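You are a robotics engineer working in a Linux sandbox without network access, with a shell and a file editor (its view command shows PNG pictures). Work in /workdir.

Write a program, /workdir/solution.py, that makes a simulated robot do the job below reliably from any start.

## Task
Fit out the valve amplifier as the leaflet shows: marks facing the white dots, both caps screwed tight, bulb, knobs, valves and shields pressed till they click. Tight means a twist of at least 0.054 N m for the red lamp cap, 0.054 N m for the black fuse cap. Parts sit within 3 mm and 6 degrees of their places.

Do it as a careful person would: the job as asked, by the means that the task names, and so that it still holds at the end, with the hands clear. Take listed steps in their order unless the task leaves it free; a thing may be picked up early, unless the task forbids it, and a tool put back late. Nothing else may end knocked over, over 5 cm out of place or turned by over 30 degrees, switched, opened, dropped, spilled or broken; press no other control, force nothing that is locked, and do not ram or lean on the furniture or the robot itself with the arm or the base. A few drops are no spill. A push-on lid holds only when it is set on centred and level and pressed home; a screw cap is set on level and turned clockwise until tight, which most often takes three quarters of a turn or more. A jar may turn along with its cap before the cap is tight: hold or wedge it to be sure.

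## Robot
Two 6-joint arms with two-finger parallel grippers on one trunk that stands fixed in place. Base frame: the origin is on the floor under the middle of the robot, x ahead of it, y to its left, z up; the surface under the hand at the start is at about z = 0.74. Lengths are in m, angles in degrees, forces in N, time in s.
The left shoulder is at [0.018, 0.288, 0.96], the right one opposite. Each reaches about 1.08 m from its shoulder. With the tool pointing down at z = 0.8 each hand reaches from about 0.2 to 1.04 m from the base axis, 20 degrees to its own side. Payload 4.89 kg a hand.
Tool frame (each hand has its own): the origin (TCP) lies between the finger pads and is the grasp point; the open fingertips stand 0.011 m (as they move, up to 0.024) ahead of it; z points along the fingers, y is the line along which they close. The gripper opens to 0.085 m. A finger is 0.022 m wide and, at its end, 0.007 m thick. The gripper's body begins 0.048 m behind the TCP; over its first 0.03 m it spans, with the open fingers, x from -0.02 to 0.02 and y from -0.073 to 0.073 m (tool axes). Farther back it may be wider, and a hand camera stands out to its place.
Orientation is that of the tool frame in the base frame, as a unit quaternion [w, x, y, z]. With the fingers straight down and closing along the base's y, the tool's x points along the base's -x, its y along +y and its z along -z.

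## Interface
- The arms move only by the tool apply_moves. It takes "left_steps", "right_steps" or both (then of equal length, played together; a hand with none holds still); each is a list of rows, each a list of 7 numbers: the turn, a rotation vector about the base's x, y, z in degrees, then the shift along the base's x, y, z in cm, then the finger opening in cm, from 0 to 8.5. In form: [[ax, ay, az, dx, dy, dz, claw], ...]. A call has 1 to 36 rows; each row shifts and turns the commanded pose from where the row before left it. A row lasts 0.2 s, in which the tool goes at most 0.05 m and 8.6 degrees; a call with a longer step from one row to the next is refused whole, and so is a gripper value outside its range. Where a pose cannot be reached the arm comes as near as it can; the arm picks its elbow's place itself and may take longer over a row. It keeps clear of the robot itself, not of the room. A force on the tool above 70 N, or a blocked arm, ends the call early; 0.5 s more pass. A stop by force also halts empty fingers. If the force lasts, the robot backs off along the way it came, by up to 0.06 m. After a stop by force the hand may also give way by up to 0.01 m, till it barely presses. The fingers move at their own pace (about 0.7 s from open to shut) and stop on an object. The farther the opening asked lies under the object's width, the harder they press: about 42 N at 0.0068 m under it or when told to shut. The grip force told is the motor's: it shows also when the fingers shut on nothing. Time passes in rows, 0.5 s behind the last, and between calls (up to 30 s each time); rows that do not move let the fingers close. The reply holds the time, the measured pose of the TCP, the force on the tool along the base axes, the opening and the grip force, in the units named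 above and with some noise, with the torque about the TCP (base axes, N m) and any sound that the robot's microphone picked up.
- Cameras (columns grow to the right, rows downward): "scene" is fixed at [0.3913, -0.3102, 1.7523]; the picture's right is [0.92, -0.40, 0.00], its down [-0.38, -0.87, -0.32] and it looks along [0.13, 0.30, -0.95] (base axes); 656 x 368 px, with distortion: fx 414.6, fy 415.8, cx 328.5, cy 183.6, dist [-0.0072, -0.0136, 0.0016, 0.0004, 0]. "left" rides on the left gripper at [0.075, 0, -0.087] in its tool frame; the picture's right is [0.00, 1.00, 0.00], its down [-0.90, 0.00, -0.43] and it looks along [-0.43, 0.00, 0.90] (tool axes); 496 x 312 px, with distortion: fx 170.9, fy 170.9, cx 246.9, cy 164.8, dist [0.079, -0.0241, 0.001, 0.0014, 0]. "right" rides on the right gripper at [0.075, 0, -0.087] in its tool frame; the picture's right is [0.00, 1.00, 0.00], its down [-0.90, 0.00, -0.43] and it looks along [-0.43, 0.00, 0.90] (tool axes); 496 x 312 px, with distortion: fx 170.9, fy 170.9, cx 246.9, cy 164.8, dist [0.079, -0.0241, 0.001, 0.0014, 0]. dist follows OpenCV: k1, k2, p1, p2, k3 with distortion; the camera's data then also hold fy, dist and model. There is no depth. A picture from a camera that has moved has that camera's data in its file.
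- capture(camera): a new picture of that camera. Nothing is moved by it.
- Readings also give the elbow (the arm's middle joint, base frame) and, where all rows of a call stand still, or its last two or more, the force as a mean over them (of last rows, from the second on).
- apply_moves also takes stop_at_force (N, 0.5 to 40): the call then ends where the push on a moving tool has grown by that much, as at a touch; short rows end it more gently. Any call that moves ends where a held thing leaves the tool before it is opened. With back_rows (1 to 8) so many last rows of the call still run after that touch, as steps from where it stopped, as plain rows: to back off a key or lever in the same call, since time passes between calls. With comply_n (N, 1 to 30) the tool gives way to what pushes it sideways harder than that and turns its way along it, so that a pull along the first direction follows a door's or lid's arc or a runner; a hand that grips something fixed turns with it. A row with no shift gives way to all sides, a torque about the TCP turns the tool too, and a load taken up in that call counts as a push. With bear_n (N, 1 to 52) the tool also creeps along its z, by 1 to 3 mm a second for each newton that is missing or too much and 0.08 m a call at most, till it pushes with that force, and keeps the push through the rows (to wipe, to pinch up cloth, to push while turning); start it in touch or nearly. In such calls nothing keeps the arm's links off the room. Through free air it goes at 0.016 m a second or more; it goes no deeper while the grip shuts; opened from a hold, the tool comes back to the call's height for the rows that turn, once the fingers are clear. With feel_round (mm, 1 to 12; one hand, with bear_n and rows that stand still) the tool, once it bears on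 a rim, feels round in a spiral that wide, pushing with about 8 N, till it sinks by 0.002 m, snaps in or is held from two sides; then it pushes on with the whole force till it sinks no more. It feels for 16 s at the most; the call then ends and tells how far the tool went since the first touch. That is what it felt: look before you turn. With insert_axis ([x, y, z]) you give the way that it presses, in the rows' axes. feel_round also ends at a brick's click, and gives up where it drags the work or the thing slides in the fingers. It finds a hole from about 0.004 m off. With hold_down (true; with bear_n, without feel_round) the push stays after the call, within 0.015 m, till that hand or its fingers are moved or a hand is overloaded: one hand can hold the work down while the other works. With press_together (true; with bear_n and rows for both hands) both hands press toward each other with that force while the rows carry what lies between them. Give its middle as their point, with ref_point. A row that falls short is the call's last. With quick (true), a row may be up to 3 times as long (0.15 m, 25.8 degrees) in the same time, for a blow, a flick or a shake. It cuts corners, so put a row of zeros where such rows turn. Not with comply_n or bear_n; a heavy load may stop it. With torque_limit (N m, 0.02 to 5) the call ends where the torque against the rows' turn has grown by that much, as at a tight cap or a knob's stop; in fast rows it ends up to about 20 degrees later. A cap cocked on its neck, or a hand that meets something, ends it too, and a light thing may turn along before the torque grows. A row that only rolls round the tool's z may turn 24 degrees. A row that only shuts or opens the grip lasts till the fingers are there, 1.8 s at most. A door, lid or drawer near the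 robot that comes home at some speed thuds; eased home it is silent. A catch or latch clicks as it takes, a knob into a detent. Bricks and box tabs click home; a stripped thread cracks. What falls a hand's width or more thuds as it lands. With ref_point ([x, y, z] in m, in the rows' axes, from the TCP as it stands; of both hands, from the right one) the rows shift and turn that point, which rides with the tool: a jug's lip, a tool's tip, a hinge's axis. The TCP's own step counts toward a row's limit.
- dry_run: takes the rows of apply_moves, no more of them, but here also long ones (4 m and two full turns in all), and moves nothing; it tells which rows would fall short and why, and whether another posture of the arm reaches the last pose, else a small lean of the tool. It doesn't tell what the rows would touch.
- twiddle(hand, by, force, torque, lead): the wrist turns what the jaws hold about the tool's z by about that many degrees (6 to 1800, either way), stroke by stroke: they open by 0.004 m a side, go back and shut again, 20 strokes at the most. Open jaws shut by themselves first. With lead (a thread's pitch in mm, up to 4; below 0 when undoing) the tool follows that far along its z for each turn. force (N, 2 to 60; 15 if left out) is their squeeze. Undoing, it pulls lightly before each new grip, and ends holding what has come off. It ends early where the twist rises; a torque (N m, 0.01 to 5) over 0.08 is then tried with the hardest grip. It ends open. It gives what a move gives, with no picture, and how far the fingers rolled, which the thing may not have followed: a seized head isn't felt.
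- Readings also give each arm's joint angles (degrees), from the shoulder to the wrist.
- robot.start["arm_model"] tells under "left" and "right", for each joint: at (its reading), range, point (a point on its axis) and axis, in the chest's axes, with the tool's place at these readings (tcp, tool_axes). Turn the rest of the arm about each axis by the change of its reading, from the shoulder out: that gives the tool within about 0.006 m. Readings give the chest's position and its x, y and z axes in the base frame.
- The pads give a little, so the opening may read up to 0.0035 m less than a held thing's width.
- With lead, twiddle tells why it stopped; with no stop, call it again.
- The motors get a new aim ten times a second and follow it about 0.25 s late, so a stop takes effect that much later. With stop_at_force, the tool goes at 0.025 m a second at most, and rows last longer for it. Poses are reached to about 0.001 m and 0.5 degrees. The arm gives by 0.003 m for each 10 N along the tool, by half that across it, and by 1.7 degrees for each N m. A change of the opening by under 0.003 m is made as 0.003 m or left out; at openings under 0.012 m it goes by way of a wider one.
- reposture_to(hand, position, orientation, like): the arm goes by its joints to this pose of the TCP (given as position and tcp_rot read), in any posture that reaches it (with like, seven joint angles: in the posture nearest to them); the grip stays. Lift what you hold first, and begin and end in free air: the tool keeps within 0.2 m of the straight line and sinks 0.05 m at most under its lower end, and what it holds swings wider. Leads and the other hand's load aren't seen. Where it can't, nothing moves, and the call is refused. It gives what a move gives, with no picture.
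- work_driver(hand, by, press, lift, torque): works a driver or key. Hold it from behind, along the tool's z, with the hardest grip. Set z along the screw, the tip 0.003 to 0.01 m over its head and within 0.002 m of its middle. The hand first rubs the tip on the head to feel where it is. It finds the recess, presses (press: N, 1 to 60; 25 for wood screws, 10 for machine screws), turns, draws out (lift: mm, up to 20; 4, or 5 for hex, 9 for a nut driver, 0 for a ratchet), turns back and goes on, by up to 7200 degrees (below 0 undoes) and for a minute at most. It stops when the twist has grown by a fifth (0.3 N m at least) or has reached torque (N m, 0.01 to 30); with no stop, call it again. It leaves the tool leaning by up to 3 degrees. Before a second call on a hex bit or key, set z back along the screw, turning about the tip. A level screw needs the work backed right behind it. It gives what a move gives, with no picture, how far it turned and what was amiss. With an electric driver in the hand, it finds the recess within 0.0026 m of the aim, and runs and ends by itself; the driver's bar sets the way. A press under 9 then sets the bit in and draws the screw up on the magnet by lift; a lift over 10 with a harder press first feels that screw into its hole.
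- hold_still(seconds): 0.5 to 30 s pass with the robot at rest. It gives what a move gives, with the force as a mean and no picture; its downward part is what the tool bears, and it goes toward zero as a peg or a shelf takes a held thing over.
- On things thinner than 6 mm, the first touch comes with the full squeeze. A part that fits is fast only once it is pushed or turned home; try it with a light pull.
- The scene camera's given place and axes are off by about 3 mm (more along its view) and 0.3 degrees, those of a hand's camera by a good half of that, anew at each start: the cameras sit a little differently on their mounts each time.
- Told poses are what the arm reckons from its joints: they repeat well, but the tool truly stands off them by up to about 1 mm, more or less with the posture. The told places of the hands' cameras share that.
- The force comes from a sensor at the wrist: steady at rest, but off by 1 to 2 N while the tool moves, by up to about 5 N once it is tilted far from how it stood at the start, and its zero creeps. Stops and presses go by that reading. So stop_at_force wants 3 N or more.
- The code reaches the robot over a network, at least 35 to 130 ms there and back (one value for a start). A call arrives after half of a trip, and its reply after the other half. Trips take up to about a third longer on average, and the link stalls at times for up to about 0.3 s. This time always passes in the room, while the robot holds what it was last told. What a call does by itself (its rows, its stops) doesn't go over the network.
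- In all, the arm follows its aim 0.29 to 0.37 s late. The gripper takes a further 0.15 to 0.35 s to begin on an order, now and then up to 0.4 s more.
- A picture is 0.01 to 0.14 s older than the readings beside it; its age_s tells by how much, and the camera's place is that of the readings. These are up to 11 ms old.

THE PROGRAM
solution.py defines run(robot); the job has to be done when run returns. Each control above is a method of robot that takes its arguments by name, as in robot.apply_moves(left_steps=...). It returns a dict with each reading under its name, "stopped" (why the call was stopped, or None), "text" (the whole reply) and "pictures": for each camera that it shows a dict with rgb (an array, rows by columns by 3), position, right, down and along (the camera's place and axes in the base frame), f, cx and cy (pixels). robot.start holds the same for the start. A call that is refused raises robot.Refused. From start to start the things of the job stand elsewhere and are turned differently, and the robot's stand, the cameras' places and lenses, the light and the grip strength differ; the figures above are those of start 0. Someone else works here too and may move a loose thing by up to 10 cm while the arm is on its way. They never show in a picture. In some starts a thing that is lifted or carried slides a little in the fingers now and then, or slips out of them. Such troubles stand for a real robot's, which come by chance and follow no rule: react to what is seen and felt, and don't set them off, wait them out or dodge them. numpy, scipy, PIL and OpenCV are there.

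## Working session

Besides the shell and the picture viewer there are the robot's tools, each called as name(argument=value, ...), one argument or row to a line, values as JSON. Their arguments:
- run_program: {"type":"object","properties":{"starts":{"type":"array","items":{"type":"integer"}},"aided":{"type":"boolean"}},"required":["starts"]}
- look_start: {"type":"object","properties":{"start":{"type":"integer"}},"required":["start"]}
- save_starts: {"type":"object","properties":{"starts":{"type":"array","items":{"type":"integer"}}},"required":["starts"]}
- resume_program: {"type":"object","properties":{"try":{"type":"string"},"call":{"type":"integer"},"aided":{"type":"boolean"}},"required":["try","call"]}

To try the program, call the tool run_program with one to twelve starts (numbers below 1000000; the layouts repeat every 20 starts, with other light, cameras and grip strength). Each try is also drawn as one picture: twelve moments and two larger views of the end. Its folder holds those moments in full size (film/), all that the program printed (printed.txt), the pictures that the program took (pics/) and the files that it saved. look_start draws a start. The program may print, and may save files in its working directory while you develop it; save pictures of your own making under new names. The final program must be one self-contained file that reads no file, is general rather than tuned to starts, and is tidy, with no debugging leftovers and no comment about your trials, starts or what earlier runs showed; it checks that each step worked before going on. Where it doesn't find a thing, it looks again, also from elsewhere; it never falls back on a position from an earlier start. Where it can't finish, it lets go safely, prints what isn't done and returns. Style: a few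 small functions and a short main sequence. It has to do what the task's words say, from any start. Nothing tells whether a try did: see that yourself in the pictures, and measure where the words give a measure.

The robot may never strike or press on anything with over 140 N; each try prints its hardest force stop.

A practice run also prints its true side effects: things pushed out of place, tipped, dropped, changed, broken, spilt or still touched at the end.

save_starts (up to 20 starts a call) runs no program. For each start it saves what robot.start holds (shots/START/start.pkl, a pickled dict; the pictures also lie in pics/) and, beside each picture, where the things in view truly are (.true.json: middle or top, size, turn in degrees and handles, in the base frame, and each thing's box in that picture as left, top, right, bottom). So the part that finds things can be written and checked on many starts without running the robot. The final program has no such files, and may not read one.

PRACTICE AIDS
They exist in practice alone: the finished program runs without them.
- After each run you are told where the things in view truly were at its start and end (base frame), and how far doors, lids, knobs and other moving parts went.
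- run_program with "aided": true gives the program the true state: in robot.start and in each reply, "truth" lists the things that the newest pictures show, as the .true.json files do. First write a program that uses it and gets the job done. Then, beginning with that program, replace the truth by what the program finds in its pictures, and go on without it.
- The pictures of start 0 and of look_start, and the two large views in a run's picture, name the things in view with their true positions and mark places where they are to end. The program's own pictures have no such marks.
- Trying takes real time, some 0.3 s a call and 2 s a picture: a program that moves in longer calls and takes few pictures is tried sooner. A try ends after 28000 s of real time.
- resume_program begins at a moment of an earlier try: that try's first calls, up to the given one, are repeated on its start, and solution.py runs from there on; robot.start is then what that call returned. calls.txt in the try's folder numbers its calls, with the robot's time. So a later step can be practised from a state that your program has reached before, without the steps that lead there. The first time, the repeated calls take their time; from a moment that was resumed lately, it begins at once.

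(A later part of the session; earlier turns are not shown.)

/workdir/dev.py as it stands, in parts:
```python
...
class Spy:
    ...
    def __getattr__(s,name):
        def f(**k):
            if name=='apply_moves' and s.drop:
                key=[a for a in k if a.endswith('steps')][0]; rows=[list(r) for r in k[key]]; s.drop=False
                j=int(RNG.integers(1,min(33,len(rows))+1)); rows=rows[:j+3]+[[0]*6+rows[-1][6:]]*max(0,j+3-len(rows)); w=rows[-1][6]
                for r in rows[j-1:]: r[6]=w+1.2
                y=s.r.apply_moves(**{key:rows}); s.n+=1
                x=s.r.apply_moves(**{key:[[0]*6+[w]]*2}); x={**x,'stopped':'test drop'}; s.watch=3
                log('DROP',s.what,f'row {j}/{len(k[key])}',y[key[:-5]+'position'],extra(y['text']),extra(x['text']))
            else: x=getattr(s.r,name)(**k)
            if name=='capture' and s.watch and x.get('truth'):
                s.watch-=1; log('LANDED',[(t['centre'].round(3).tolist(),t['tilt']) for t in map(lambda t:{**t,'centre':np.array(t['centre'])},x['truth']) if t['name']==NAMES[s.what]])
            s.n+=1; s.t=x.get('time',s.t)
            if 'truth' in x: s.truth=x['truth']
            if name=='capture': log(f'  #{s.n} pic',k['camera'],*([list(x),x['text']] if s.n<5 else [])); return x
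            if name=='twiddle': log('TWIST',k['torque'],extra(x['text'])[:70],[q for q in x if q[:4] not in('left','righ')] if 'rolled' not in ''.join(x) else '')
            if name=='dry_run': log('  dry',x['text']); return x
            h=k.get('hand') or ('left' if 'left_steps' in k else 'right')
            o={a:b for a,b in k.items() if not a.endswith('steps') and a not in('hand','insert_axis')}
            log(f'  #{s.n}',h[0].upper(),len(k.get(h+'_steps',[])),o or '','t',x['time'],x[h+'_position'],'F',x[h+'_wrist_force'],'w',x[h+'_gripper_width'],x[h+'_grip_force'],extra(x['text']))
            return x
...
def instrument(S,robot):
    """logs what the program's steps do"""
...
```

run_program(
  starts=[33,21,26,38],
  aided=true,
)

```text
start 33: the program ran to its end; ended at 1574 s after 717 calls; force stops 0; side effects: none; picture: runs/036_start33/film.png
truly, at the start (base frame, m): small valve middle [0.606, 0.382, 0.75], turned -152.0 degrees; valve shield middle [0.736, -0.192, 0.755], turned -119.0 degrees; small valve middle [0.66, 0.407, 0.75], turned 15.0 degrees; valve shield middle [0.926, -0.24, 0.755], turned 152.0 degrees; small valve middle [0.539, 0.196, 0.75], turned 4.0 degrees; valve shield middle [0.657, -0.23, 0.755], turned 98.0 degrees; power valve middle [0.76, 0.27, 0.756], turned 138.0 degrees; power valve middle [0.516, 0.291, 0.756], turned 156.0 degrees; rectifier valve middle [0.474, -0.022, 0.756], turned 17.0 degrees; cream amplifier knob middle [0.488, 0.04, 0.749], turned 25.0 degrees; black amplifier knob middle [0.822, 0.187, 0.749], turned 11.0 degrees; black amplifier knob middle [0.561, -0.046, 0.749], turned -168.0 degrees; black amplifier knob middle [0.561, -0.185, 0.749], turned -149.0 degrees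; cream amplifier knob middle [0.837, 0.061, 0.749], turned -17.0 degrees; pilot bulb middle [0.836, -0.054, 0.745], turned -168.0 degrees; red lamp cap middle [0.548, -0.131, 0.75], turned -62.0 degrees
truly, at the end (base frame, m): mains fuse middle [0.807, -0.126, 0.761], turned -100.0 degrees; small valve middle [0.696, 0.184, 0.818], turned -178.0 degrees; valve shield middle [0.696, 0.138, 0.82], turned 163.0 degrees; small valve middle [0.696, 0.138, 0.818], turned -12.0 degrees; valve shield middle [0.696, 0.092, 0.819], turned 141.0 degrees; small valve middle [0.696, 0.092, 0.818], turned 57.0 degrees; valve shield middle [0.696, 0.184, 0.82], turned -165.0 degrees; power valve middle [0.697, 0.04, 0.833], turned -90.0 degrees; power valve middle [0.696, -0.011, 0.833], turned -90.0 degrees; rectifier valve middle [0.696, -0.064, 0.839], turned -89.0 degrees; cream amplifier knob middle [0.488, 0.04, 0.749], turned 25.0 degrees; black amplifier knob middle [0.822, 0.187, 0.749], turned 11.0 degrees; black amplifier knob middle [0.561, -0.046, 0.749], turned -168.0 degrees; black amplifier knob middle [0.561, -0.185, 0.749], turned -149.0 degrees; cream amplifier knob middle [0.837, 0.061, 0.749], turned -17.0 degrees; pilot bulb middle [0.836, -0.054, 0.745], turned -168.0 degrees
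truly, parts that move: brown flat box inner wall turns from 90 (shut) to 0 (open) degrees: -0 at the start, -0 to -0 on the way, -0 at the end
Trouble: the power valve has slid in the fingers
[True, True, True, True, True, True, True, True, True]

start 21: the program ran to its end; ended at 1732 s after 776 calls; force stops 0; side effects: none; picture: runs/036_start21/film.png
truly, at the start (base frame, m): mains fuse middle [0.519, -0.29, 0.761], turned -78.0 degrees; small valve middle [0.529, 0.201, 0.75], turned 105.0 degrees; valve shield middle [0.379, 0.001, 0.755], turned 168.0 degrees; small valve middle [0.737, -0.005, 0.75], turned -5.0 degrees; valve shield middle [0.397, -0.154, 0.755], turned 98.0 degrees; small valve middle [0.405, 0.163, 0.75], turned 117.0 degrees; valve shield middle [0.462, -0.159, 0.755], turned 140.0 degrees; power valve middle [0.658, 0.234, 0.756], turned 22.0 degrees; power valve middle [0.752, -0.154, 0.756], turned -9.0 degrees; rectifier valve middle [0.419, 0.082, 0.756], turned -4.0 degrees; cream amplifier knob middle [0.459, -0.338, 0.749], turned 126.0 degrees; black amplifier knob middle [0.761, 0.071, 0.749], turned -133.0 degrees; black amplifier knob middle [0.42, -0.096, 0.749], turned 69.0 degrees; black amplifier knob middle [0.448, -0.239, 0.749], turned -114.0 degrees; cream amplifier knob middle [0.462, 0.007, 0.749], turned 5.0 degrees; pilot bulb middle [0.728, -0.115, 0.745], turned -112.0 degrees
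truly, at the end (base frame, m): mains fuse middle [0.519, -0.29, 0.761], turned -78.0 degrees; small valve middle [0.596, 0.034, 0.818], turned -124.0 degrees; valve shield middle [0.596, -0.012, 0.82], turned 167.0 degrees; small valve middle [0.596, -0.012, 0.818], turned -167.0 degrees; valve shield middle [0.596, 0.034, 0.82], turned -174.0 degrees; small valve middle [0.596, -0.058, 0.818], turned -79.0 degrees; valve shield middle [0.596, -0.058, 0.82], turned 165.0 degrees; power valve middle [0.596, -0.11, 0.833], turned -89.0 degrees; power valve middle [0.596, -0.161, 0.833], turned -89.0 degrees; rectifier valve middle [0.596, -0.214, 0.838], turned -91.0 degrees; cream amplifier knob middle [0.459, -0.338, 0.749], turned 126.0 degrees; black amplifier knob middle [0.761, 0.071, 0.749], turned -133.0 degrees; black amplifier knob middle [0.42, -0.096, 0.749], turned 69.0 degrees; black amplifier knob middle [0.448, -0.239, 0.749], turned -114.0 degrees; cream amplifier knob middle [0.462, 0.007, 0.749], turned 5.0 degrees; pilot bulb middle [0.728, -0.115, 0.745], turned -112.0 degrees
[True, True, True, True, True, True, True, True, True]

start 26: the program ran to its end; ended at 1471 s after 646 calls; force stops 0; side effects: none; picture: runs/036_start26/film.png
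truly, at the start (base frame, m): mains fuse middle [0.563, -0.168, 0.761], turned -96.0 degrees; small valve middle [0.456, 0.027, 0.75], turned -102.0 degrees; valve shield middle [0.684, -0.222, 0.755], turned -125.0 degrees; small valve middle [0.562, 0.379, 0.75], turned 156.0 degrees; valve shield middle [0.765, -0.209, 0.755], turned 169.0 degrees; small valve middle [0.715, 0.394, 0.75], turned -148.0 degrees; valve shield middle [0.485, -0.102, 0.755], turned 69.0 degrees; power valve middle [0.507, 0.089, 0.756], turned 52.0 degrees; power valve middle [0.409, 0.184, 0.755], turned -51.0 degrees; rectifier valve middle [0.73, 0.274, 0.756], turned 47.0 degrees; cream amplifier knob middle [0.458, 0.191, 0.749], turned 13.0 degrees; black amplifier knob middle [0.623, 0.397, 0.749], turned 176.0 degrees; black amplifier knob middle [0.791, -0.087, 0.749], turned 0.0 degrees; black amplifier knob middle [0.779, 0.078, 0.749], turned -117.0 degrees; cream amplifier knob middle [0.516, 0.029, 0.749], turned 95.0 degrees; pilot bulb middle [0.692, -0.163, 0.745], turned 175.0 degrees
truly, at the end (base frame, m): mains fuse middle [0.563, -0.168, 0.761], turned -96.0 degrees; small valve middle [0.647, 0.184, 0.818], turned -167.0 degrees; valve shield middle [0.646, 0.184, 0.819], turned -165.0 degrees; small valve middle [0.646, 0.092, 0.818], turned -146.0 degrees; valve shield middle [0.646, 0.092, 0.82], turned 165.0 degrees; small valve middle [0.646, 0.138, 0.818], turned 170.0 degrees; valve shield middle [0.646, 0.138, 0.82], turned 178.0 degrees; power valve middle [0.647, 0.041, 0.833], turned -88.0 degrees; power valve middle [0.646, -0.011, 0.833], turned -88.0 degrees; rectifier valve middle [0.647, -0.064, 0.839], turned -91.0 degrees; cream amplifier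 knob middle [0.458, 0.191, 0.749], turned 13.0 degrees; black amplifier knob middle [0.623, 0.397, 0.749], turned 176.0 degrees; black amplifier knob middle [0.791, -0.087, 0.749], turned 0.0 degrees; black amplifier knob middle [0.779, 0.078, 0.749], turned -117.0 degrees; cream amplifier knob middle [0.516, 0.029, 0.749], turned 95.0 degrees; pilot bulb middle [0.692, -0.163, 0.745], turned 175.0 degrees
Trouble: the arm was stopped on its way: stopped in row 12 (right hand): the held thing left the tool; the commanded pose is now the measured one
[True, True, True, True, True, True, True, True, True]

start 38: the program ran to its end; ended at 1612 s after 677 calls; force stops 0; side effects: none; picture: runs/036_start38/film.png
truly, at the start (base frame, m): small valve middle [0.394, 0.317, 0.75], turned 73.0 degrees; valve shield middle [0.795, -0.143, 0.755], turned 102.0 degrees; small valve middle [0.448, 0.38, 0.75], turned 87.0 degrees; valve shield middle [0.739, -0.079, 0.755], turned 0.0 degrees; small valve middle [0.694, 0.405, 0.75], turned -165.0 degrees; valve shield middle [0.526, -0.138, 0.755], turned -100.0 degrees; power valve middle [0.431, 0.142, 0.755], turned -162.0 degrees; power valve middle [0.763, 0.336, 0.756], turned -164.0 degrees; rectifier valve middle [0.63, 0.437, 0.756], turned 11.0 degrees; cream amplifier knob middle [0.45, 0.3, 0.749], turned -133.0 degrees; black amplifier knob middle [0.415, 0.033, 0.749], turned 125.0 degrees; black amplifier knob middle [0.465, 0.024, 0.749], turned -16.0 degrees; black amplifier knob middle [0.472, -0.076, 0.749], turned -18.0 degrees; cream amplifier knob middle [0.436, -0.141, 0.749], turned -92.0 degrees; pilot bulb middle [0.436, -0.191, 0.745], turned -178.0 degrees;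 red lamp cap middle [0.589, -0.19, 0.75], turned 147.0 degrees
truly, at the end (base frame, m): mains fuse middle [0.623, -0.084, 0.761], turned -110.0 degrees; small valve middle [0.596, 0.234, 0.818], turned -177.0 degrees; valve shield middle [0.596, 0.188, 0.82], turned 163.0 degrees; small valve middle [0.596, 0.188, 0.818], turned 178.0 degrees; valve shield middle [0.596, 0.142, 0.82], turned -77.0 degrees; small valve middle [0.596, 0.142, 0.818], turned 125.0 degrees; valve shield middle [0.596, 0.234, 0.819], turned -174.0 degrees; power valve middle [0.596, 0.039, 0.833], turned -92.0 degrees; power valve middle [0.596, 0.09, 0.833], turned -88.0 degrees; rectifier valve middle [0.596, -0.014, 0.839], turned -91.0 degrees; cream amplifier knob middle [0.45, 0.3, 0.749], turned -133.0 degrees; black amplifier knob middle [0.415, 0.033, 0.749], turned 125.0 degrees; black amplifier knob middle [0.465, 0.024, 0.749], turned -16.0 degrees; black amplifier knob middle [0.472, -0.076, 0.749], turned -18.0 degrees; cream amplifier knob middle [0.436, -0.141, 0.749], turned -92.0 degrees; pilot bulb middle [0.436, -0.191, 0.745], turned -178.0 degrees
[True, True, True, True, True, True, True, True, True]
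```

```bash
cd /workdir && for s in 33 21 26 38; do echo == $s; grep -E "STOOD|PICK.*PITCH|SAYS|SURVEY" runs/036_start$s/log.txt | grep -v -E "test drop|way round" | cut -c1-150; done
```

```text
== 33
SURVEY 18 weak: ['small valve [0.539 0.195] h183 fit0.72']
STOOD small valve [0.546 0.046]
PICK left small valve [0.546 0.045] h0 fit0.75 PITCH90 yaw0 tilt45 open34.8
STOOD shield [0.546 0.152]
PICK left shield [0.546 0.15 ] h0 fit0.83 PITCH-90 yaw135 tilt45 open42.6
STOOD rectifier [0.546 0.17 ]
PICK left rectifier [0.546 0.172] h0 fit0.74 PITCH90 yaw45 tilt45 open46.6
STOOD power valve [0.546 0.082]
PICK left power valve [0.544 0.082] h0 fit0.74 PITCH90 yaw45 tilt45 open46.0
SAYS Trouble: the power valve has slid in the fingers call 662
== 21
SURVEY 18 weak: []
STOOD small valve [ 0.436 -0.04 ]
PICK right small valve [ 0.436 -0.039] h0 fit0.76 PITCH90 yaw90 tilt45 open34.8
STOOD shield [0.412 0.026]
PICK left shield [0.413 0.025] h0 fit0.77 PITCH-90 yaw180 tilt45 open42.6
STOOD rectifier [ 0.45  -0.144]
PICK right rectifier [ 0.45  -0.146] h0 fit0.73 PITCH90 yaw0 tilt45 open46.6
SURVEY 10 weak: []
STOOD power valve [0.446 0.102]
PICK left power valve [0.446 0.104] h0 fit0.74 PITCH90 yaw0 tilt45 open46.0
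== 26
SURVEY 18 weak: []
STOOD small valve [ 0.498 -0.044]
PICK right small valve [ 0.498 -0.041] h0 fit0.74 PITCH90 yaw135 tilt45 open34.8
SAYS Trouble: the arm was stopped on its way: stopped in row 12 (right hand): the held thing left the tool; the commanded pose is now the measured one
STOOD rectifier [0.468 0.01 ]
PICK left rectifier [0.47  0.012] h0 fit0.74 PITCH90 yaw0 tilt45 open46.6
STOOD power valve [ 0.496 -0.016]
PICK right power valve [ 0.498 -0.013] h0 fit0.74 PITCH90 yaw45 tilt45 open46.0
== 38
SURVEY 18 weak: ['black knob [ 0.471 -0.074] h351 fit0.71']
STOOD small valve [0.456 0.218]
PICK left small valve [0.454 0.217] h0 fit0.75 PITCH90 yaw225 tilt45 open34.8
STOOD shield [ 0.434 -0.042]
PICK right shield [ 0.432 -0.04 ] h0 fit0.75 PITCH90 yaw90 tilt45 open42.6
STOOD rectifier [0.458 0.216]
PICK left rectifier [0.456 0.215] h0 fit0.73 PITCH90 yaw45 tilt45 open46.6
STOOD power valve [ 0.432 -0.02 ]
PICK right power valve [ 0.43  -0.017] h0 fit0.74 PITCH90 yaw45 tilt45 open46.0
```

```bash
cd /workdir; cp -r src src_ctx8b; grep -v '^  #' runs/036_start33/log.txt | grep -B6 -A8 "has slid" | cut -c1-200; sed -i 's/j=int(RNG.integers(1,min(33,len(rows))+1))/j=int(RNG.integers(1,min(15,len(rows))+1))/' dev.py; cat > solution.py <<'E'
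import sys; sys.path.insert(0,'/workdir')
import dev, sol
dev.DROP=.4; dev.STOP=9
def run(robot):
    sol.run(dev.instrument(sol,robot))
E
cat drops.py
```

```text
HELD power valve 28.7 [-28.2  -0.   52.6]
LAY power valve
INSPECT 58 power valve [0.532 0.146] h135 fit1.00 -> power valve [0.529 0.154] h133 fit0.83 err[ 0.4 -0.3] yaw41.0
PICK left power valve [0.529 0.154] h133 fit0.83 yaw133 tilt45 open46.0
HELD power valve 28.4 [43.2  0.  54.4]
SET power valve l in10.0 free[0.6 3.8 4.6]*T(18,-1,7,23)
SAYS Trouble: the power valve has slid in the fingers call 662
LAY power valve
INSPECT 59 power valve [0.538 0.096] h135 fit1.00 -> power valve [0.532 0.103] h135 fit0.81 err[-0.2  0.2] yaw42.0
STAYS 60 True [0.3 0.2 0.2 0.2 0.  0.5 0.1 0.1]
INSPECT 61 power valve [0.532 0.103] h135 fit0.81 -> power valve [0.533 0.103] h135 fit0.81 err[ 0.8 -0.3] yaw42.0
PICK left power valve [0.533 0.103] h135 fit0.81 yaw135 tilt45 open46.0
HELD power valve 28.4 [42.6 -0.  54.3]
SET power valve l in10.0 touch[ 0.7  3.4 12.1]*T(-0,3,12,0) touch[0.5 0.1 9.8]T(-0,-0,10,1) bear13[ 0.4 -0.3  7. ]T(-0,-0,7,0)
STAYS 62 True [0.1 0.  0.  0.1 0.1 0.2 0.1 0.1]
import glob,re,sys,numpy as np,ast
for f in sorted(glob.glob(f'runs/{sys.argv[1]}_start*/log.txt')):
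    L=[l for l in open(f).read().split('\n') if l[:3]!='  #']
    amp=np.array(re.search(r'CAL right \[(.*?)\]',' '.join(L))[1].split(),float)[:2]
    for i,l in enumerate(L):
        if l.startswith('DROP'):
            m=re.match(r'DROP (.*) row (\S+) (\[.*?\])',l); p=np.array(ast.literal_eval(m[3])); end=next(k for k in range(i,len(L)) if L[k][:4] in('DONE','FAIL'))
            seen=[x for k in range(i,end) if L[k][:6]=='LANDED' for x in ast.literal_eval(L[k][7:])]
            seat=lambda c,t:c[2]>.8 and t<3 and min(abs(c[0]-amp[0]),abs(c[0]-amp[0]+.056))<.002
            seen=[x for x in seen if not seat(*x)]
            c=min(seen,key=lambda x:np.hypot(*(x[0]-p)[:2]),default=None); mm=lambda a:np.rint(1e3*np.array(a)).astype(int)
            print(f[14:16],f'{m[1]:11s} {m[2]:6s}',mm(p-[*amp,.74]),'->',*([mm(np.array(c[0])-[*amp,.74]),'tilt',c[1]] if c else ['?']),L[end][:4],'thud'*('thud' in l))
```

run_program(
  starts=[302,300,305,308,310,312,315,316],
  aided=true,
)

```text
start 302: the program ran to its end; ended at 5712 s after 2838 calls; force stops 0; side effects: valve shield3 on the floor; picture: runs/037_start302/film.png
truly, at the start (base frame, m): mains fuse middle [0.498, -0.223, 0.761], turned -95.0 degrees; small valve middle [0.587, 0.267, 0.75], turned -25.0 degrees; valve shield middle [0.625, -0.244, 0.755], turned -65.0 degrees; small valve middle [0.705, 0.194, 0.75], turned -82.0 degrees; valve shield middle [0.411, -0.229, 0.755], turned 8.0 degrees; small valve middle [0.539, 0.124, 0.75], turned -174.0 degrees; valve shield middle [0.701, -0.254, 0.755], turned -148.0 degrees; power valve middle [0.414, 0.232, 0.756], turned 114.0 degrees; power valve middle [0.381, 0.032, 0.756], turned 131.0 degrees; rectifier valve middle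 [0.386, -0.128, 0.756], turned -78.0 degrees; cream amplifier knob middle [0.455, -0.095, 0.749], turned 162.0 degrees; black amplifier knob middle [0.448, -0.151, 0.749], turned 153.0 degrees; black amplifier knob middle [0.544, -0.315, 0.749], turned -165.0 degrees; black amplifier knob middle [0.463, -0.005, 0.749], turned 141.0 degrees; cream amplifier knob middle [0.731, -0.156, 0.749], turned 35.0 degrees; pilot bulb middle [0.398, -0.348, 0.745], turned -69.0 degrees
truly, at the end (base frame, m): small valve middle [0.502, 0.211, 0.769], turned 149.0 degrees; valve shield middle [0.596, 0.038, 0.82], turned 165.0 degrees; small valve middle [0.596, 0.084, 0.818], turned -175.0 degrees; valve shield middle [0.596, 0.084, 0.82], turned -178.0 degrees; small valve middle [0.596, 0.038, 0.818], turned 144.0 degrees; power valve middle [0.596, -0.06, 0.832], turned -88.0 degrees; power valve middle [0.596, -0.111, 0.833], turned -90.0 degrees; rectifier valve middle [0.596, -0.164, 0.838], turned -90.0 degrees; cream amplifier knob middle [0.54, -0.082, 0.802], turned -90.0 degrees; black amplifier knob middle [0.444, -0.04, 0.751], turned -70.0 degrees; black amplifier knob middle [0.54, 0.002, 0.802], turned -90.0 degrees; black amplifier knob middle [0.54, 0.044, 0.802], turned -90.0 degrees; cream amplifier knob middle [0.54, 0.086, 0.802], turned -91.0 degrees; red lamp cap middle [0.54, -0.125, 0.81], turned 93.0 degrees; black fuse cap middle [0.54, -0.168, 0.815], turned 127.0 degrees; maple guitar neck middle [0.493, -0.867, 0.774], turned -90.0 degrees
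truly, parts that move: brown flat box right lid wing turns from 90 (shut) to 0 (open) degrees: 0 at the start, 0 to 0 on the way, 0 at the end
Trouble: no black knob could be picked up
Trouble: the fingers did not find the small valve
Trouble: the small valve is out of reach
Trouble: no small valve could be picked up
Not done: black knob, small valve, shield

start 300: the program ran to its end; ended at 3162 s after 1385 calls; force stops 0; side effects: large valve1 broken; picture: runs/037_start300/film.png
truly, at the start (base frame, m): mains fuse middle [0.547, -0.242, 0.761], turned -92.0 degrees; small valve middle [0.788, 0.139, 0.75], turned -149.0 degrees; valve shield middle [0.475, -0.303, 0.755], turned 75.0 degrees; small valve middle [0.708, 0.316, 0.75], turned 100.0 degrees; valve shield middle [0.686, -0.191, 0.755], turned 36.0 degrees; small valve middle [0.789, 0.214, 0.75], turned -21.0 degrees; valve shield middle [0.617, -0.321, 0.755], turned 116.0 degrees; power valve middle [0.507, 0.294, 0.755], turned -26.0 degrees; power valve middle [0.44, 0.018, 0.756], turned 106.0 degrees; rectifier valve middle [0.494, 0.195, 0.756], turned -141.0 degrees; cream amplifier knob middle [0.447, -0.078, 0.749], turned -25.0 degrees; black amplifier knob middle [0.646, 0.338, 0.749], turned -120.0 degrees; black amplifier knob middle [0.437, -0.235, 0.749], turned 157.0 degrees; black amplifier knob middle [0.44, 0.243, 0.749], turned 11.0 degrees; cream amplifier knob middle [0.502, -0.129, 0.749], turned -63.0 degrees; pilot bulb middle [0.567, -0.186, 0.745], turned 166.0 degrees
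truly, at the end (base frame, m): small valve middle [0.646, 0.042, 0.818], turned 53.0 degrees; valve shield middle [0.646, 0.088, 0.82], turned 40.0 degrees; small valve middle [0.646, 0.134, 0.818], turned 175.0 degrees; valve shield middle [0.646, 0.134, 0.82], turned 162.0 degrees; small valve middle [0.646, 0.088, 0.818], turned 169.0 degrees; valve shield middle [0.646, 0.042, 0.82], turned -15.0 degrees; power valve middle [-8.278, 2.155, -59.991], turned 7.0 degrees; power valve middle [0.646, -0.061, 0.833], turned -89.0 degrees; rectifier valve middle [0.646, -0.114, 0.838], turned -89.0 degrees; cream amplifier knob middle [0.59, -0.032, 0.802], turned -89.0 degrees; black amplifier knob middle [0.59, 0.094, 0.802], turned -90.0 degrees; black amplifier knob middle [0.59, 0.052, 0.802], turned -89.0 degrees; black amplifier knob middle [0.59, 0.01, 0.802], turned -90.0 degrees; cream amplifier knob middle [0.59, 0.136, 0.802], turned -90.0 degrees; red lamp cap middle [0.59, -0.075, 0.81], turned -88.0 degrees; black fuse cap middle [0.59, -0.118, 0.815], turned 22.0 degrees
Trouble: the fingers did not find the fuse cap
Trouble: no power valve could be picked up
Not done: power valve

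start 305: the program ran to its end; ended at 3414 s after 1422 calls; force stops 0; side effects: large valve3 broken; picture: runs/037_start305/film.png
truly, at the start (base frame, m): mains fuse middle [0.575, -0.298, 0.761], turned -98.0 degrees; small valve middle [0.62, 0.205, 0.75], turned -121.0 degrees; valve shield middle [0.683, -0.379, 0.755], turned 89.0 degrees; small valve middle [0.748, -0.055, 0.75], turned 38.0 degrees; valve shield middle [0.446, -0.234, 0.755], turned -45.0 degrees; small valve middle [0.658, 0.138, 0.75], turned -102.0 degrees; valve shield middle [0.492, -0.381, 0.755], turned -48.0 degrees; power valve middle [0.383, -0.014, 0.756], turned -146.0 degrees; power valve middle [0.377, 0.059, 0.756], turned -145.0 degrees; rectifier valve middle [0.389, 0.12, 0.756], turned 128.0 degrees; cream amplifier knob middle [0.586, -0.367, 0.749], turned -134.0 degrees; black amplifier knob middle [0.452, -0.132, 0.749], turned -156.0 degrees; black amplifier knob middle [0.389, -0.162, 0.749], turned -165.0 degrees; black amplifier knob middle [0.461, 0.02, 0.749], turned -164.0 degrees; cream amplifier knob middle [0.743, 0.037, 0.749], turned -149.0 degrees; pilot bulb middle [0.409, -0.296, 0.745], turned 175.0 degrees
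truly, at the end (base frame, m): mains fuse middle [0.553, -0.243, 0.756], turned -117.0 degrees; small valve middle [0.596, -0.058, 0.818], turned -55.0 degrees; valve shield middle [0.596, -0.058, 0.82], turned 135.0 degrees; small valve middle [0.596, 0.034, 0.818], turned 169.0 degrees; valve shield middle [0.596, -0.012, 0.82], turned -44.0 degrees; small valve middle [0.596, -0.012, 0.818], turned 172.0 degrees; valve shield middle [0.596, 0.034, 0.82], turned -162.0 degrees; power valve middle [0.597, -0.161, 0.833], turned -91.0 degrees; power valve middle [0.596, -0.11, 0.833], turned -89.0 degrees; rectifier valve middle [-8.298, 4.082, -60.0], turned 174.0 degrees; cream amplifier knob middle [0.563, -0.424, 0.751], turned 159.0 degrees; black amplifier knob middle [0.54, -0.006, 0.802], turned -90.0 degrees; black amplifier knob middle [0.54, -0.048, 0.802], turned -90.0 degrees; black amplifier knob middle [0.54, -0.09, 0.802], turned -90.0 degrees; cream amplifier knob middle [0.54, 0.036, 0.802], turned -90.0 degrees; red lamp cap middle [0.54, -0.175, 0.81], turned 92.0 degrees
Trouble: no fuse could be picked up
Trouble: no cream knob could be picked up
Trouble: no rectifier could be picked up
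Not done: fuse, fuse cap, cream knob, rectifier

start 308: the program ran to its end; ended at 2826 s after 1157 calls; force stops 0; side effects: none; picture: runs/037_start308/film.png
truly, at the start (base frame, m): mains fuse middle [0.679, -0.178, 0.761], turned -92.0 degrees; small valve middle [0.439, 0.329, 0.75], turned 146.0 degrees; valve shield middle [0.491, 0.095, 0.755], turned 174.0 degrees; small valve middle [0.776, 0.379, 0.75], turned 55.0 degrees; valve shield middle [0.6, -0.125, 0.755], turned -175.0 degrees; small valve middle [0.542, 0.444, 0.75], turned 155.0 degrees; valve shield middle [0.734, -0.102, 0.755], turned -10.0 degrees; power valve middle [0.465, 0.383, 0.756], turned 130.0 degrees; power valve middle [0.711, 0.466, 0.756], turned 142.0 degrees; rectifier valve middle [0.481, 0.222, 0.756], turned 6.0 degrees; cream amplifier knob middle [0.543, -0.127, 0.749], turned -133.0 degrees; black amplifier knob middle [0.514, 0.161, 0.749], turned 122.0 degrees; black amplifier knob middle [0.459, -0.04, 0.749], turned 95.0 degrees; black amplifier knob middle [0.773, 0.101, 0.749], turned 76.0 degrees; cream amplifier knob middle [0.464, -0.086, 0.749], turned -163.0 degrees; pilot bulb middle [0.77, -0.007, 0.745], turned 39.0 degrees
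truly, at the end (base frame, m): small valve middle [0.646, 0.234, 0.818], turned -170.0 degrees; valve shield middle [0.646, 0.234, 0.82], turned 165.0 degrees; small valve middle [0.646, 0.142, 0.818], turned 56.0 degrees; valve shield middle [0.618, 0.198, 0.804], turned 157.0 degrees; small valve middle [0.646, 0.188, 0.818], turned 169.0 degrees; valve shield middle [0.646, 0.142, 0.82], turned -122.0 degrees; power valve middle [0.646, 0.09, 0.833], turned -91.0 degrees; power valve middle [0.647, 0.039, 0.833], turned -87.0 degrees; rectifier valve middle [0.646, -0.014, 0.839], turned -90.0 degrees; cream amplifier knob middle [0.59, 0.236, 0.802], turned -90.0 degrees; black amplifier knob middle [0.59, 0.194, 0.802], turned -89.0 degrees; black amplifier knob middle [0.59, 0.152, 0.802], turned -90.0 degrees; black amplifier knob middle [0.59, 0.11, 0.802], turned -90.0 degrees; cream amplifier knob middle [0.59, 0.068, 0.802], turned -90.0 degrees; red lamp cap middle [0.458, -0.162, 0.75], turned -163.0 degrees; black fuse cap middle [0.59, -0.018, 0.815], turned 22.0 degrees
Trouble: the bulb is out of reach
Trouble: the shield is out of reach
Trouble: the fingers did not find the shield
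Not done: bulb, lamp cap, shield

start 310: the program ran to its end; ended at 3055 s after 1298 calls; force stops 0; side effects: amp bulb on the floor; picture: runs/037_start310/film.png
truly, at the start (base frame, m): mains fuse middle [0.69, -0.365, 0.761], turned -112.0 degrees; small valve middle [0.657, 0.231, 0.75], turned -6.0 degrees; valve shield middle [0.505, -0.236, 0.755], turned -176.0 degrees; small valve middle [0.613, 0.247, 0.75], turned 117.0 degrees; valve shield middle [0.503, -0.144, 0.755], turned -36.0 degrees; small valve middle [0.474, 0.061, 0.75], turned 70.0 degrees; valve shield middle [0.496, -0.299, 0.755], turned 101.0 degrees; power valve middle [0.542, 0.194, 0.755], turned 167.0 degrees; power valve middle [0.506, 0.119, 0.755], turned 160.0 degrees; rectifier valve middle [0.836, 0.107, 0.756], turned -70.0 degrees; cream amplifier knob middle [0.842, -0.096, 0.749], turned -173.0 degrees; black amplifier knob middle [0.832, -0.152, 0.749], turned -18.0 degrees; black amplifier knob middle [0.568, -0.105, 0.749], turned -111.0 degrees; black amplifier knob middle [0.567, -0.215, 0.749], turned 140.0 degrees; cream amplifier knob middle [0.53, -0.391, 0.749], turned 91.0 degrees; pilot bulb middle [0.845, -0.353, 0.745], turned -77.0 degrees
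truly, at the end (base frame, m): small valve middle [0.696, -0.058, 0.818], turned -145.0 degrees; valve shield middle [0.696, 0.034, 0.82], turned -168.0 degrees; small valve middle [0.696, -0.012, 0.818], turned 33.0 degrees; valve shield middle [0.696, -0.058, 0.82], turned 13.0 degrees; small valve middle [0.696, 0.034, 0.818], turned -121.0 degrees; valve shield middle [0.696, -0.012, 0.82], turned -48.0 degrees; power valve middle [0.696, -0.161, 0.833], turned -90.0 degrees; power valve middle [0.696, -0.11, 0.832], turned -90.0 degrees; rectifier valve middle [0.697, -0.214, 0.839], turned -89.0 degrees; cream amplifier knob middle [0.64, 0.036, 0.802], turned -91.0 degrees; black amplifier knob middle [0.64, -0.09, 0.802], turned -90.0 degrees; black amplifier knob middle [0.64, -0.006, 0.802], turned -90.0 degrees; black amplifier knob middle [0.64, -0.048, 0.802], turned -90.0 degrees; cream amplifier knob middle [0.64, -0.132, 0.802], turned -91.0 degrees; red lamp cap middle [0.577, -0.279, 0.75], turned -146.0 degrees; black fuse cap middle [0.64, -0.218, 0.815], turned 57.0 degrees
Trouble: no bulb could be picked up
Not done: bulb, lamp cap

start 312: the program ran to its end; ended at 6543 s after 2514 calls; force stops 0; side effects: small valve3 broken; picture: runs/037_start312/film.png
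truly, at the start (base frame, m): mains fuse middle [0.572, -0.2, 0.761], turned -93.0 degrees; small valve middle [0.672, 0.43, 0.75], turned -150.0 degrees; valve shield middle [0.443, 0.031, 0.755], turned 88.0 degrees; small valve middle [0.725, 0.215, 0.75], turned -154.0 degrees; valve shield middle [0.771, -0.202, 0.755], turned -165.0 degrees; small valve middle [0.415, 0.257, 0.75], turned 44.0 degrees; valve shield middle [0.466, -0.099, 0.755], turned -175.0 degrees; power valve middle [0.708, 0.307, 0.756], turned 124.0 degrees; power valve middle [0.596, 0.465, 0.756], turned 1.0 degrees; rectifier valve middle [0.463, 0.379, 0.756], turned 29.0 degrees; cream amplifier knob middle [0.396, -0.067, 0.749], turned -170.0 degrees; black amplifier knob middle [0.448, 0.089, 0.749], turned 9.0 degrees; black amplifier knob middle [0.375, -0.238, 0.749], turned -175.0 degrees; black amplifier knob middle [0.414, -0.145, 0.749], turned -27.0 degrees; cream amplifier knob middle [0.523, 0.398, 0.749], turned 33.0 degrees; pilot bulb middle [0.636, -0.128, 0.745], turned -37.0 degrees
truly, at the end (base frame, m): small valve middle [0.596, 0.184, 0.818], turned -123.0 degrees; valve shield middle [0.453, 0.191, 0.755], turned -20.0 degrees; small valve middle [0.441, 0.152, 0.75], turned 75.0 degrees; valve shield middle [0.771, -0.202, 0.755], turned -165.0 degrees; small valve middle [-8.297, 1.177, -60.0], turned -170.0 degrees; valve shield middle [0.596, 0.184, 0.82], turned 75.0 degrees; power valve middle [0.596, 0.04, 0.832], turned -89.0 degrees; power valve middle [0.596, -0.011, 0.833], turned -90.0 degrees; rectifier valve middle [0.596, -0.064, 0.839], turned -90.0 degrees; cream amplifier knob middle [0.54, 0.186, 0.802], turned -91.0 degrees;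 black amplifier knob middle [0.54, 0.144, 0.802], turned -90.0 degrees; black amplifier knob middle [0.445, 0.1, 0.749], turned 93.0 degrees; black amplifier knob middle [0.54, 0.102, 0.802], turned -90.0 degrees; cream amplifier knob middle [0.527, 0.282, 0.768], turned -5.0 degrees; red lamp cap middle [0.54, -0.025, 0.81], turned -122.0 degrees; black fuse cap middle [0.54, -0.068, 0.815], turned 59.0 degrees
Trouble: the fingers did not find the lamp cap
Trouble: the cream knob is out of reach
Trouble: no cream knob could be picked up
Trouble: no black knob could be picked up
Not done: cream knob, black knob, small valve, small valve, shield, shield

start 315: the program ran to its end; ended at 2664 s after 1180 calls; force stops 0; side effects: small valve1 broken; picture: runs/037_start315/film.png
truly, at the start (base frame, m): mains fuse middle [0.678, -0.169, 0.761], turned -96.0 degrees; small valve middle [0.444, 0.29, 0.75], turned -135.0 degrees; valve shield middle [0.657, -0.107, 0.755], turned -71.0 degrees; small valve middle [0.541, 0.414, 0.75], turned -179.0 degrees; valve shield middle [0.412, 0.005, 0.755], turned 73.0 degrees; small valve middle [0.692, 0.436, 0.75], turned -171.0 degrees; valve shield middle [0.559, -0.108, 0.755], turned -42.0 degrees; power valve middle [0.62, 0.424, 0.755], turned -129.0 degrees; power valve middle [0.424, 0.353, 0.756], turned 122.0 degrees; rectifier valve middle [0.714, 0.312, 0.756], turned 31.0 degrees; cream amplifier knob middle [0.45, -0.145, 0.749], turned -101.0 degrees; black amplifier knob middle [0.433, 0.182, 0.749], turned 48.0 degrees; black amplifier knob middle [0.466, 0.125, 0.749], turned -123.0 degrees; black amplifier knob middle [0.442, 0.455, 0.749], turned -116.0 degrees; cream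 amplifier knob middle [0.408, -0.072, 0.749], turned 13.0 degrees; pilot bulb middle [0.821, -0.196, 0.745], turned -63.0 degrees
truly, at the end (base frame, m): small valve middle [-8.285, -0.743, -60.011], turned 88.0 degrees; valve shield middle [0.596, 0.188, 0.82], turned -165.0 degrees; small valve middle [0.596, 0.188, 0.818], turned -148.0 degrees; valve shield middle [0.596, 0.234, 0.819], turned 177.0 degrees; small valve middle [0.596, 0.234, 0.818], turned -145.0 degrees; valve shield middle [0.559, -0.108, 0.755], turned -42.0 degrees; power valve middle [0.597, 0.09, 0.833], turned -89.0 degrees; power valve middle [0.596, 0.039, 0.832], turned -89.0 degrees; rectifier valve middle [0.596, -0.014, 0.839], turned -91.0 degrees; cream amplifier knob middle [0.54, 0.236, 0.802], turned -90.0 degrees; black amplifier knob middle [0.54, 0.194, 0.802], turned -90.0 degrees; black amplifier knob middle [0.463, 0.096, 0.751], turned 93.0 degrees; black amplifier knob middle [0.54, 0.152, 0.802], turned -90.0 degrees; cream amplifier knob middle [0.54, 0.068, 0.802], turned -90.0 degrees; red lamp cap middle [0.54, 0.025, 0.81], turned 168.0 degrees; black fuse cap middle [0.54, -0.018, 0.815], turned 94.0 degrees
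truly, parts that move: brown flat box inner wall turns from 90 (shut) to 0 (open) degrees: -0 at the start, -0 to -0 on the way, -0 at the end; brown flat box right lid wing turns from 90 (shut) to 0 (open) degrees: 0 at the start, 0 to 0 on the way, 0 at the end
Trouble: the fingers did not find the fuse cap
Trouble: no black knob could be picked up
Trouble: no small valve could be picked up
Trouble: the arm was stopped on its way: stopped in row 10 (left hand): the held thing left the tool; the commanded pose is now the measured one
Not done: black knob, small valve, shield

start 316: the program ran to its end; ended at 3779 s after 1701 calls; force stops 0; side effects: none; picture: runs/037_start316/film.png
truly, at the start (base frame, m): mains fuse middle [0.636, -0.391, 0.761], turned -62.0 degrees; small valve middle [0.42, 0.159, 0.75], turned 112.0 degrees; valve shield middle [0.529, -0.305, 0.755], turned -104.0 degrees; small valve middle [0.396, 0.061, 0.75], turned -85.0 degrees; valve shield middle [0.448, -0.143, 0.755], turned -96.0 degrees; small valve middle [0.453, 0.21, 0.75], turned -135.0 degrees; valve shield middle [0.746, -0.116, 0.755], turned -135.0 degrees; power valve middle [0.674, 0.231, 0.756], turned -109.0 degrees; power valve middle [0.716, 0.177, 0.756], turned 63.0 degrees; rectifier valve middle [0.724, -0.038, 0.756], turned 84.0 degrees; cream amplifier knob middle [0.674, -0.302, 0.749], turned 102.0 degrees; black amplifier knob middle [0.399, -0.066, 0.749], turned -92.0 degrees; black amplifier knob middle [0.461, -0.2, 0.749], turned -168.0 degrees; black amplifier knob middle [0.446, -0.01, 0.749], turned -115.0 degrees; cream amplifier knob middle [0.384, -0.29, 0.749], turned 164.0 degrees; pilot bulb middle [0.456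, -0.269, 0.745], turned -171.0 degrees
truly, at the end (base frame, m): mains fuse middle [0.54, -0.218, 0.806], turned -84.0 degrees; small valve middle [0.596, -0.058, 0.818], turned -156.0 degrees; valve shield middle [0.596, -0.012, 0.82], turned 133.0 degrees; small valve middle [0.596, 0.034, 0.818], turned 166.0 degrees; valve shield middle [0.192, 0.025, 0.06], turned 93.0 degrees; small valve middle [0.596, -0.012, 0.818], turned -137.0 degrees; valve shield middle [0.596, 0.034, 0.82], turned -166.0 degrees; power valve middle [0.597, -0.161, 0.833], turned -88.0 degrees; power valve middle [0.597, -0.11, 0.833], turned -90.0 degrees; rectifier valve middle [0.596, -0.214, 0.839], turned -90.0 degrees; cream amplifier knob middle [0.54, -0.132, 0.802], turned -90.0 degrees; black amplifier knob middle [0.54, -0.09, 0.802], turned -90.0 degrees; black amplifier knob middle [0.54, -0.006, 0.802], turned -90.0 degrees; black amplifier knob middle [0.54, -0.048, 0.802], turned -90.0 degrees; cream amplifier knob middle [0.54, 0.036, 0.802], turned -90.0 degrees; red lamp cap middle [0.54, -0.175, 0.81], turned 93.0 degrees
Trouble: the bulb has left the fingers
Trouble: the fingers did not find the fuse cap
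Trouble: no fuse cap could be picked up
Trouble: the shield did not click
Not done: fuse cap, shield
```

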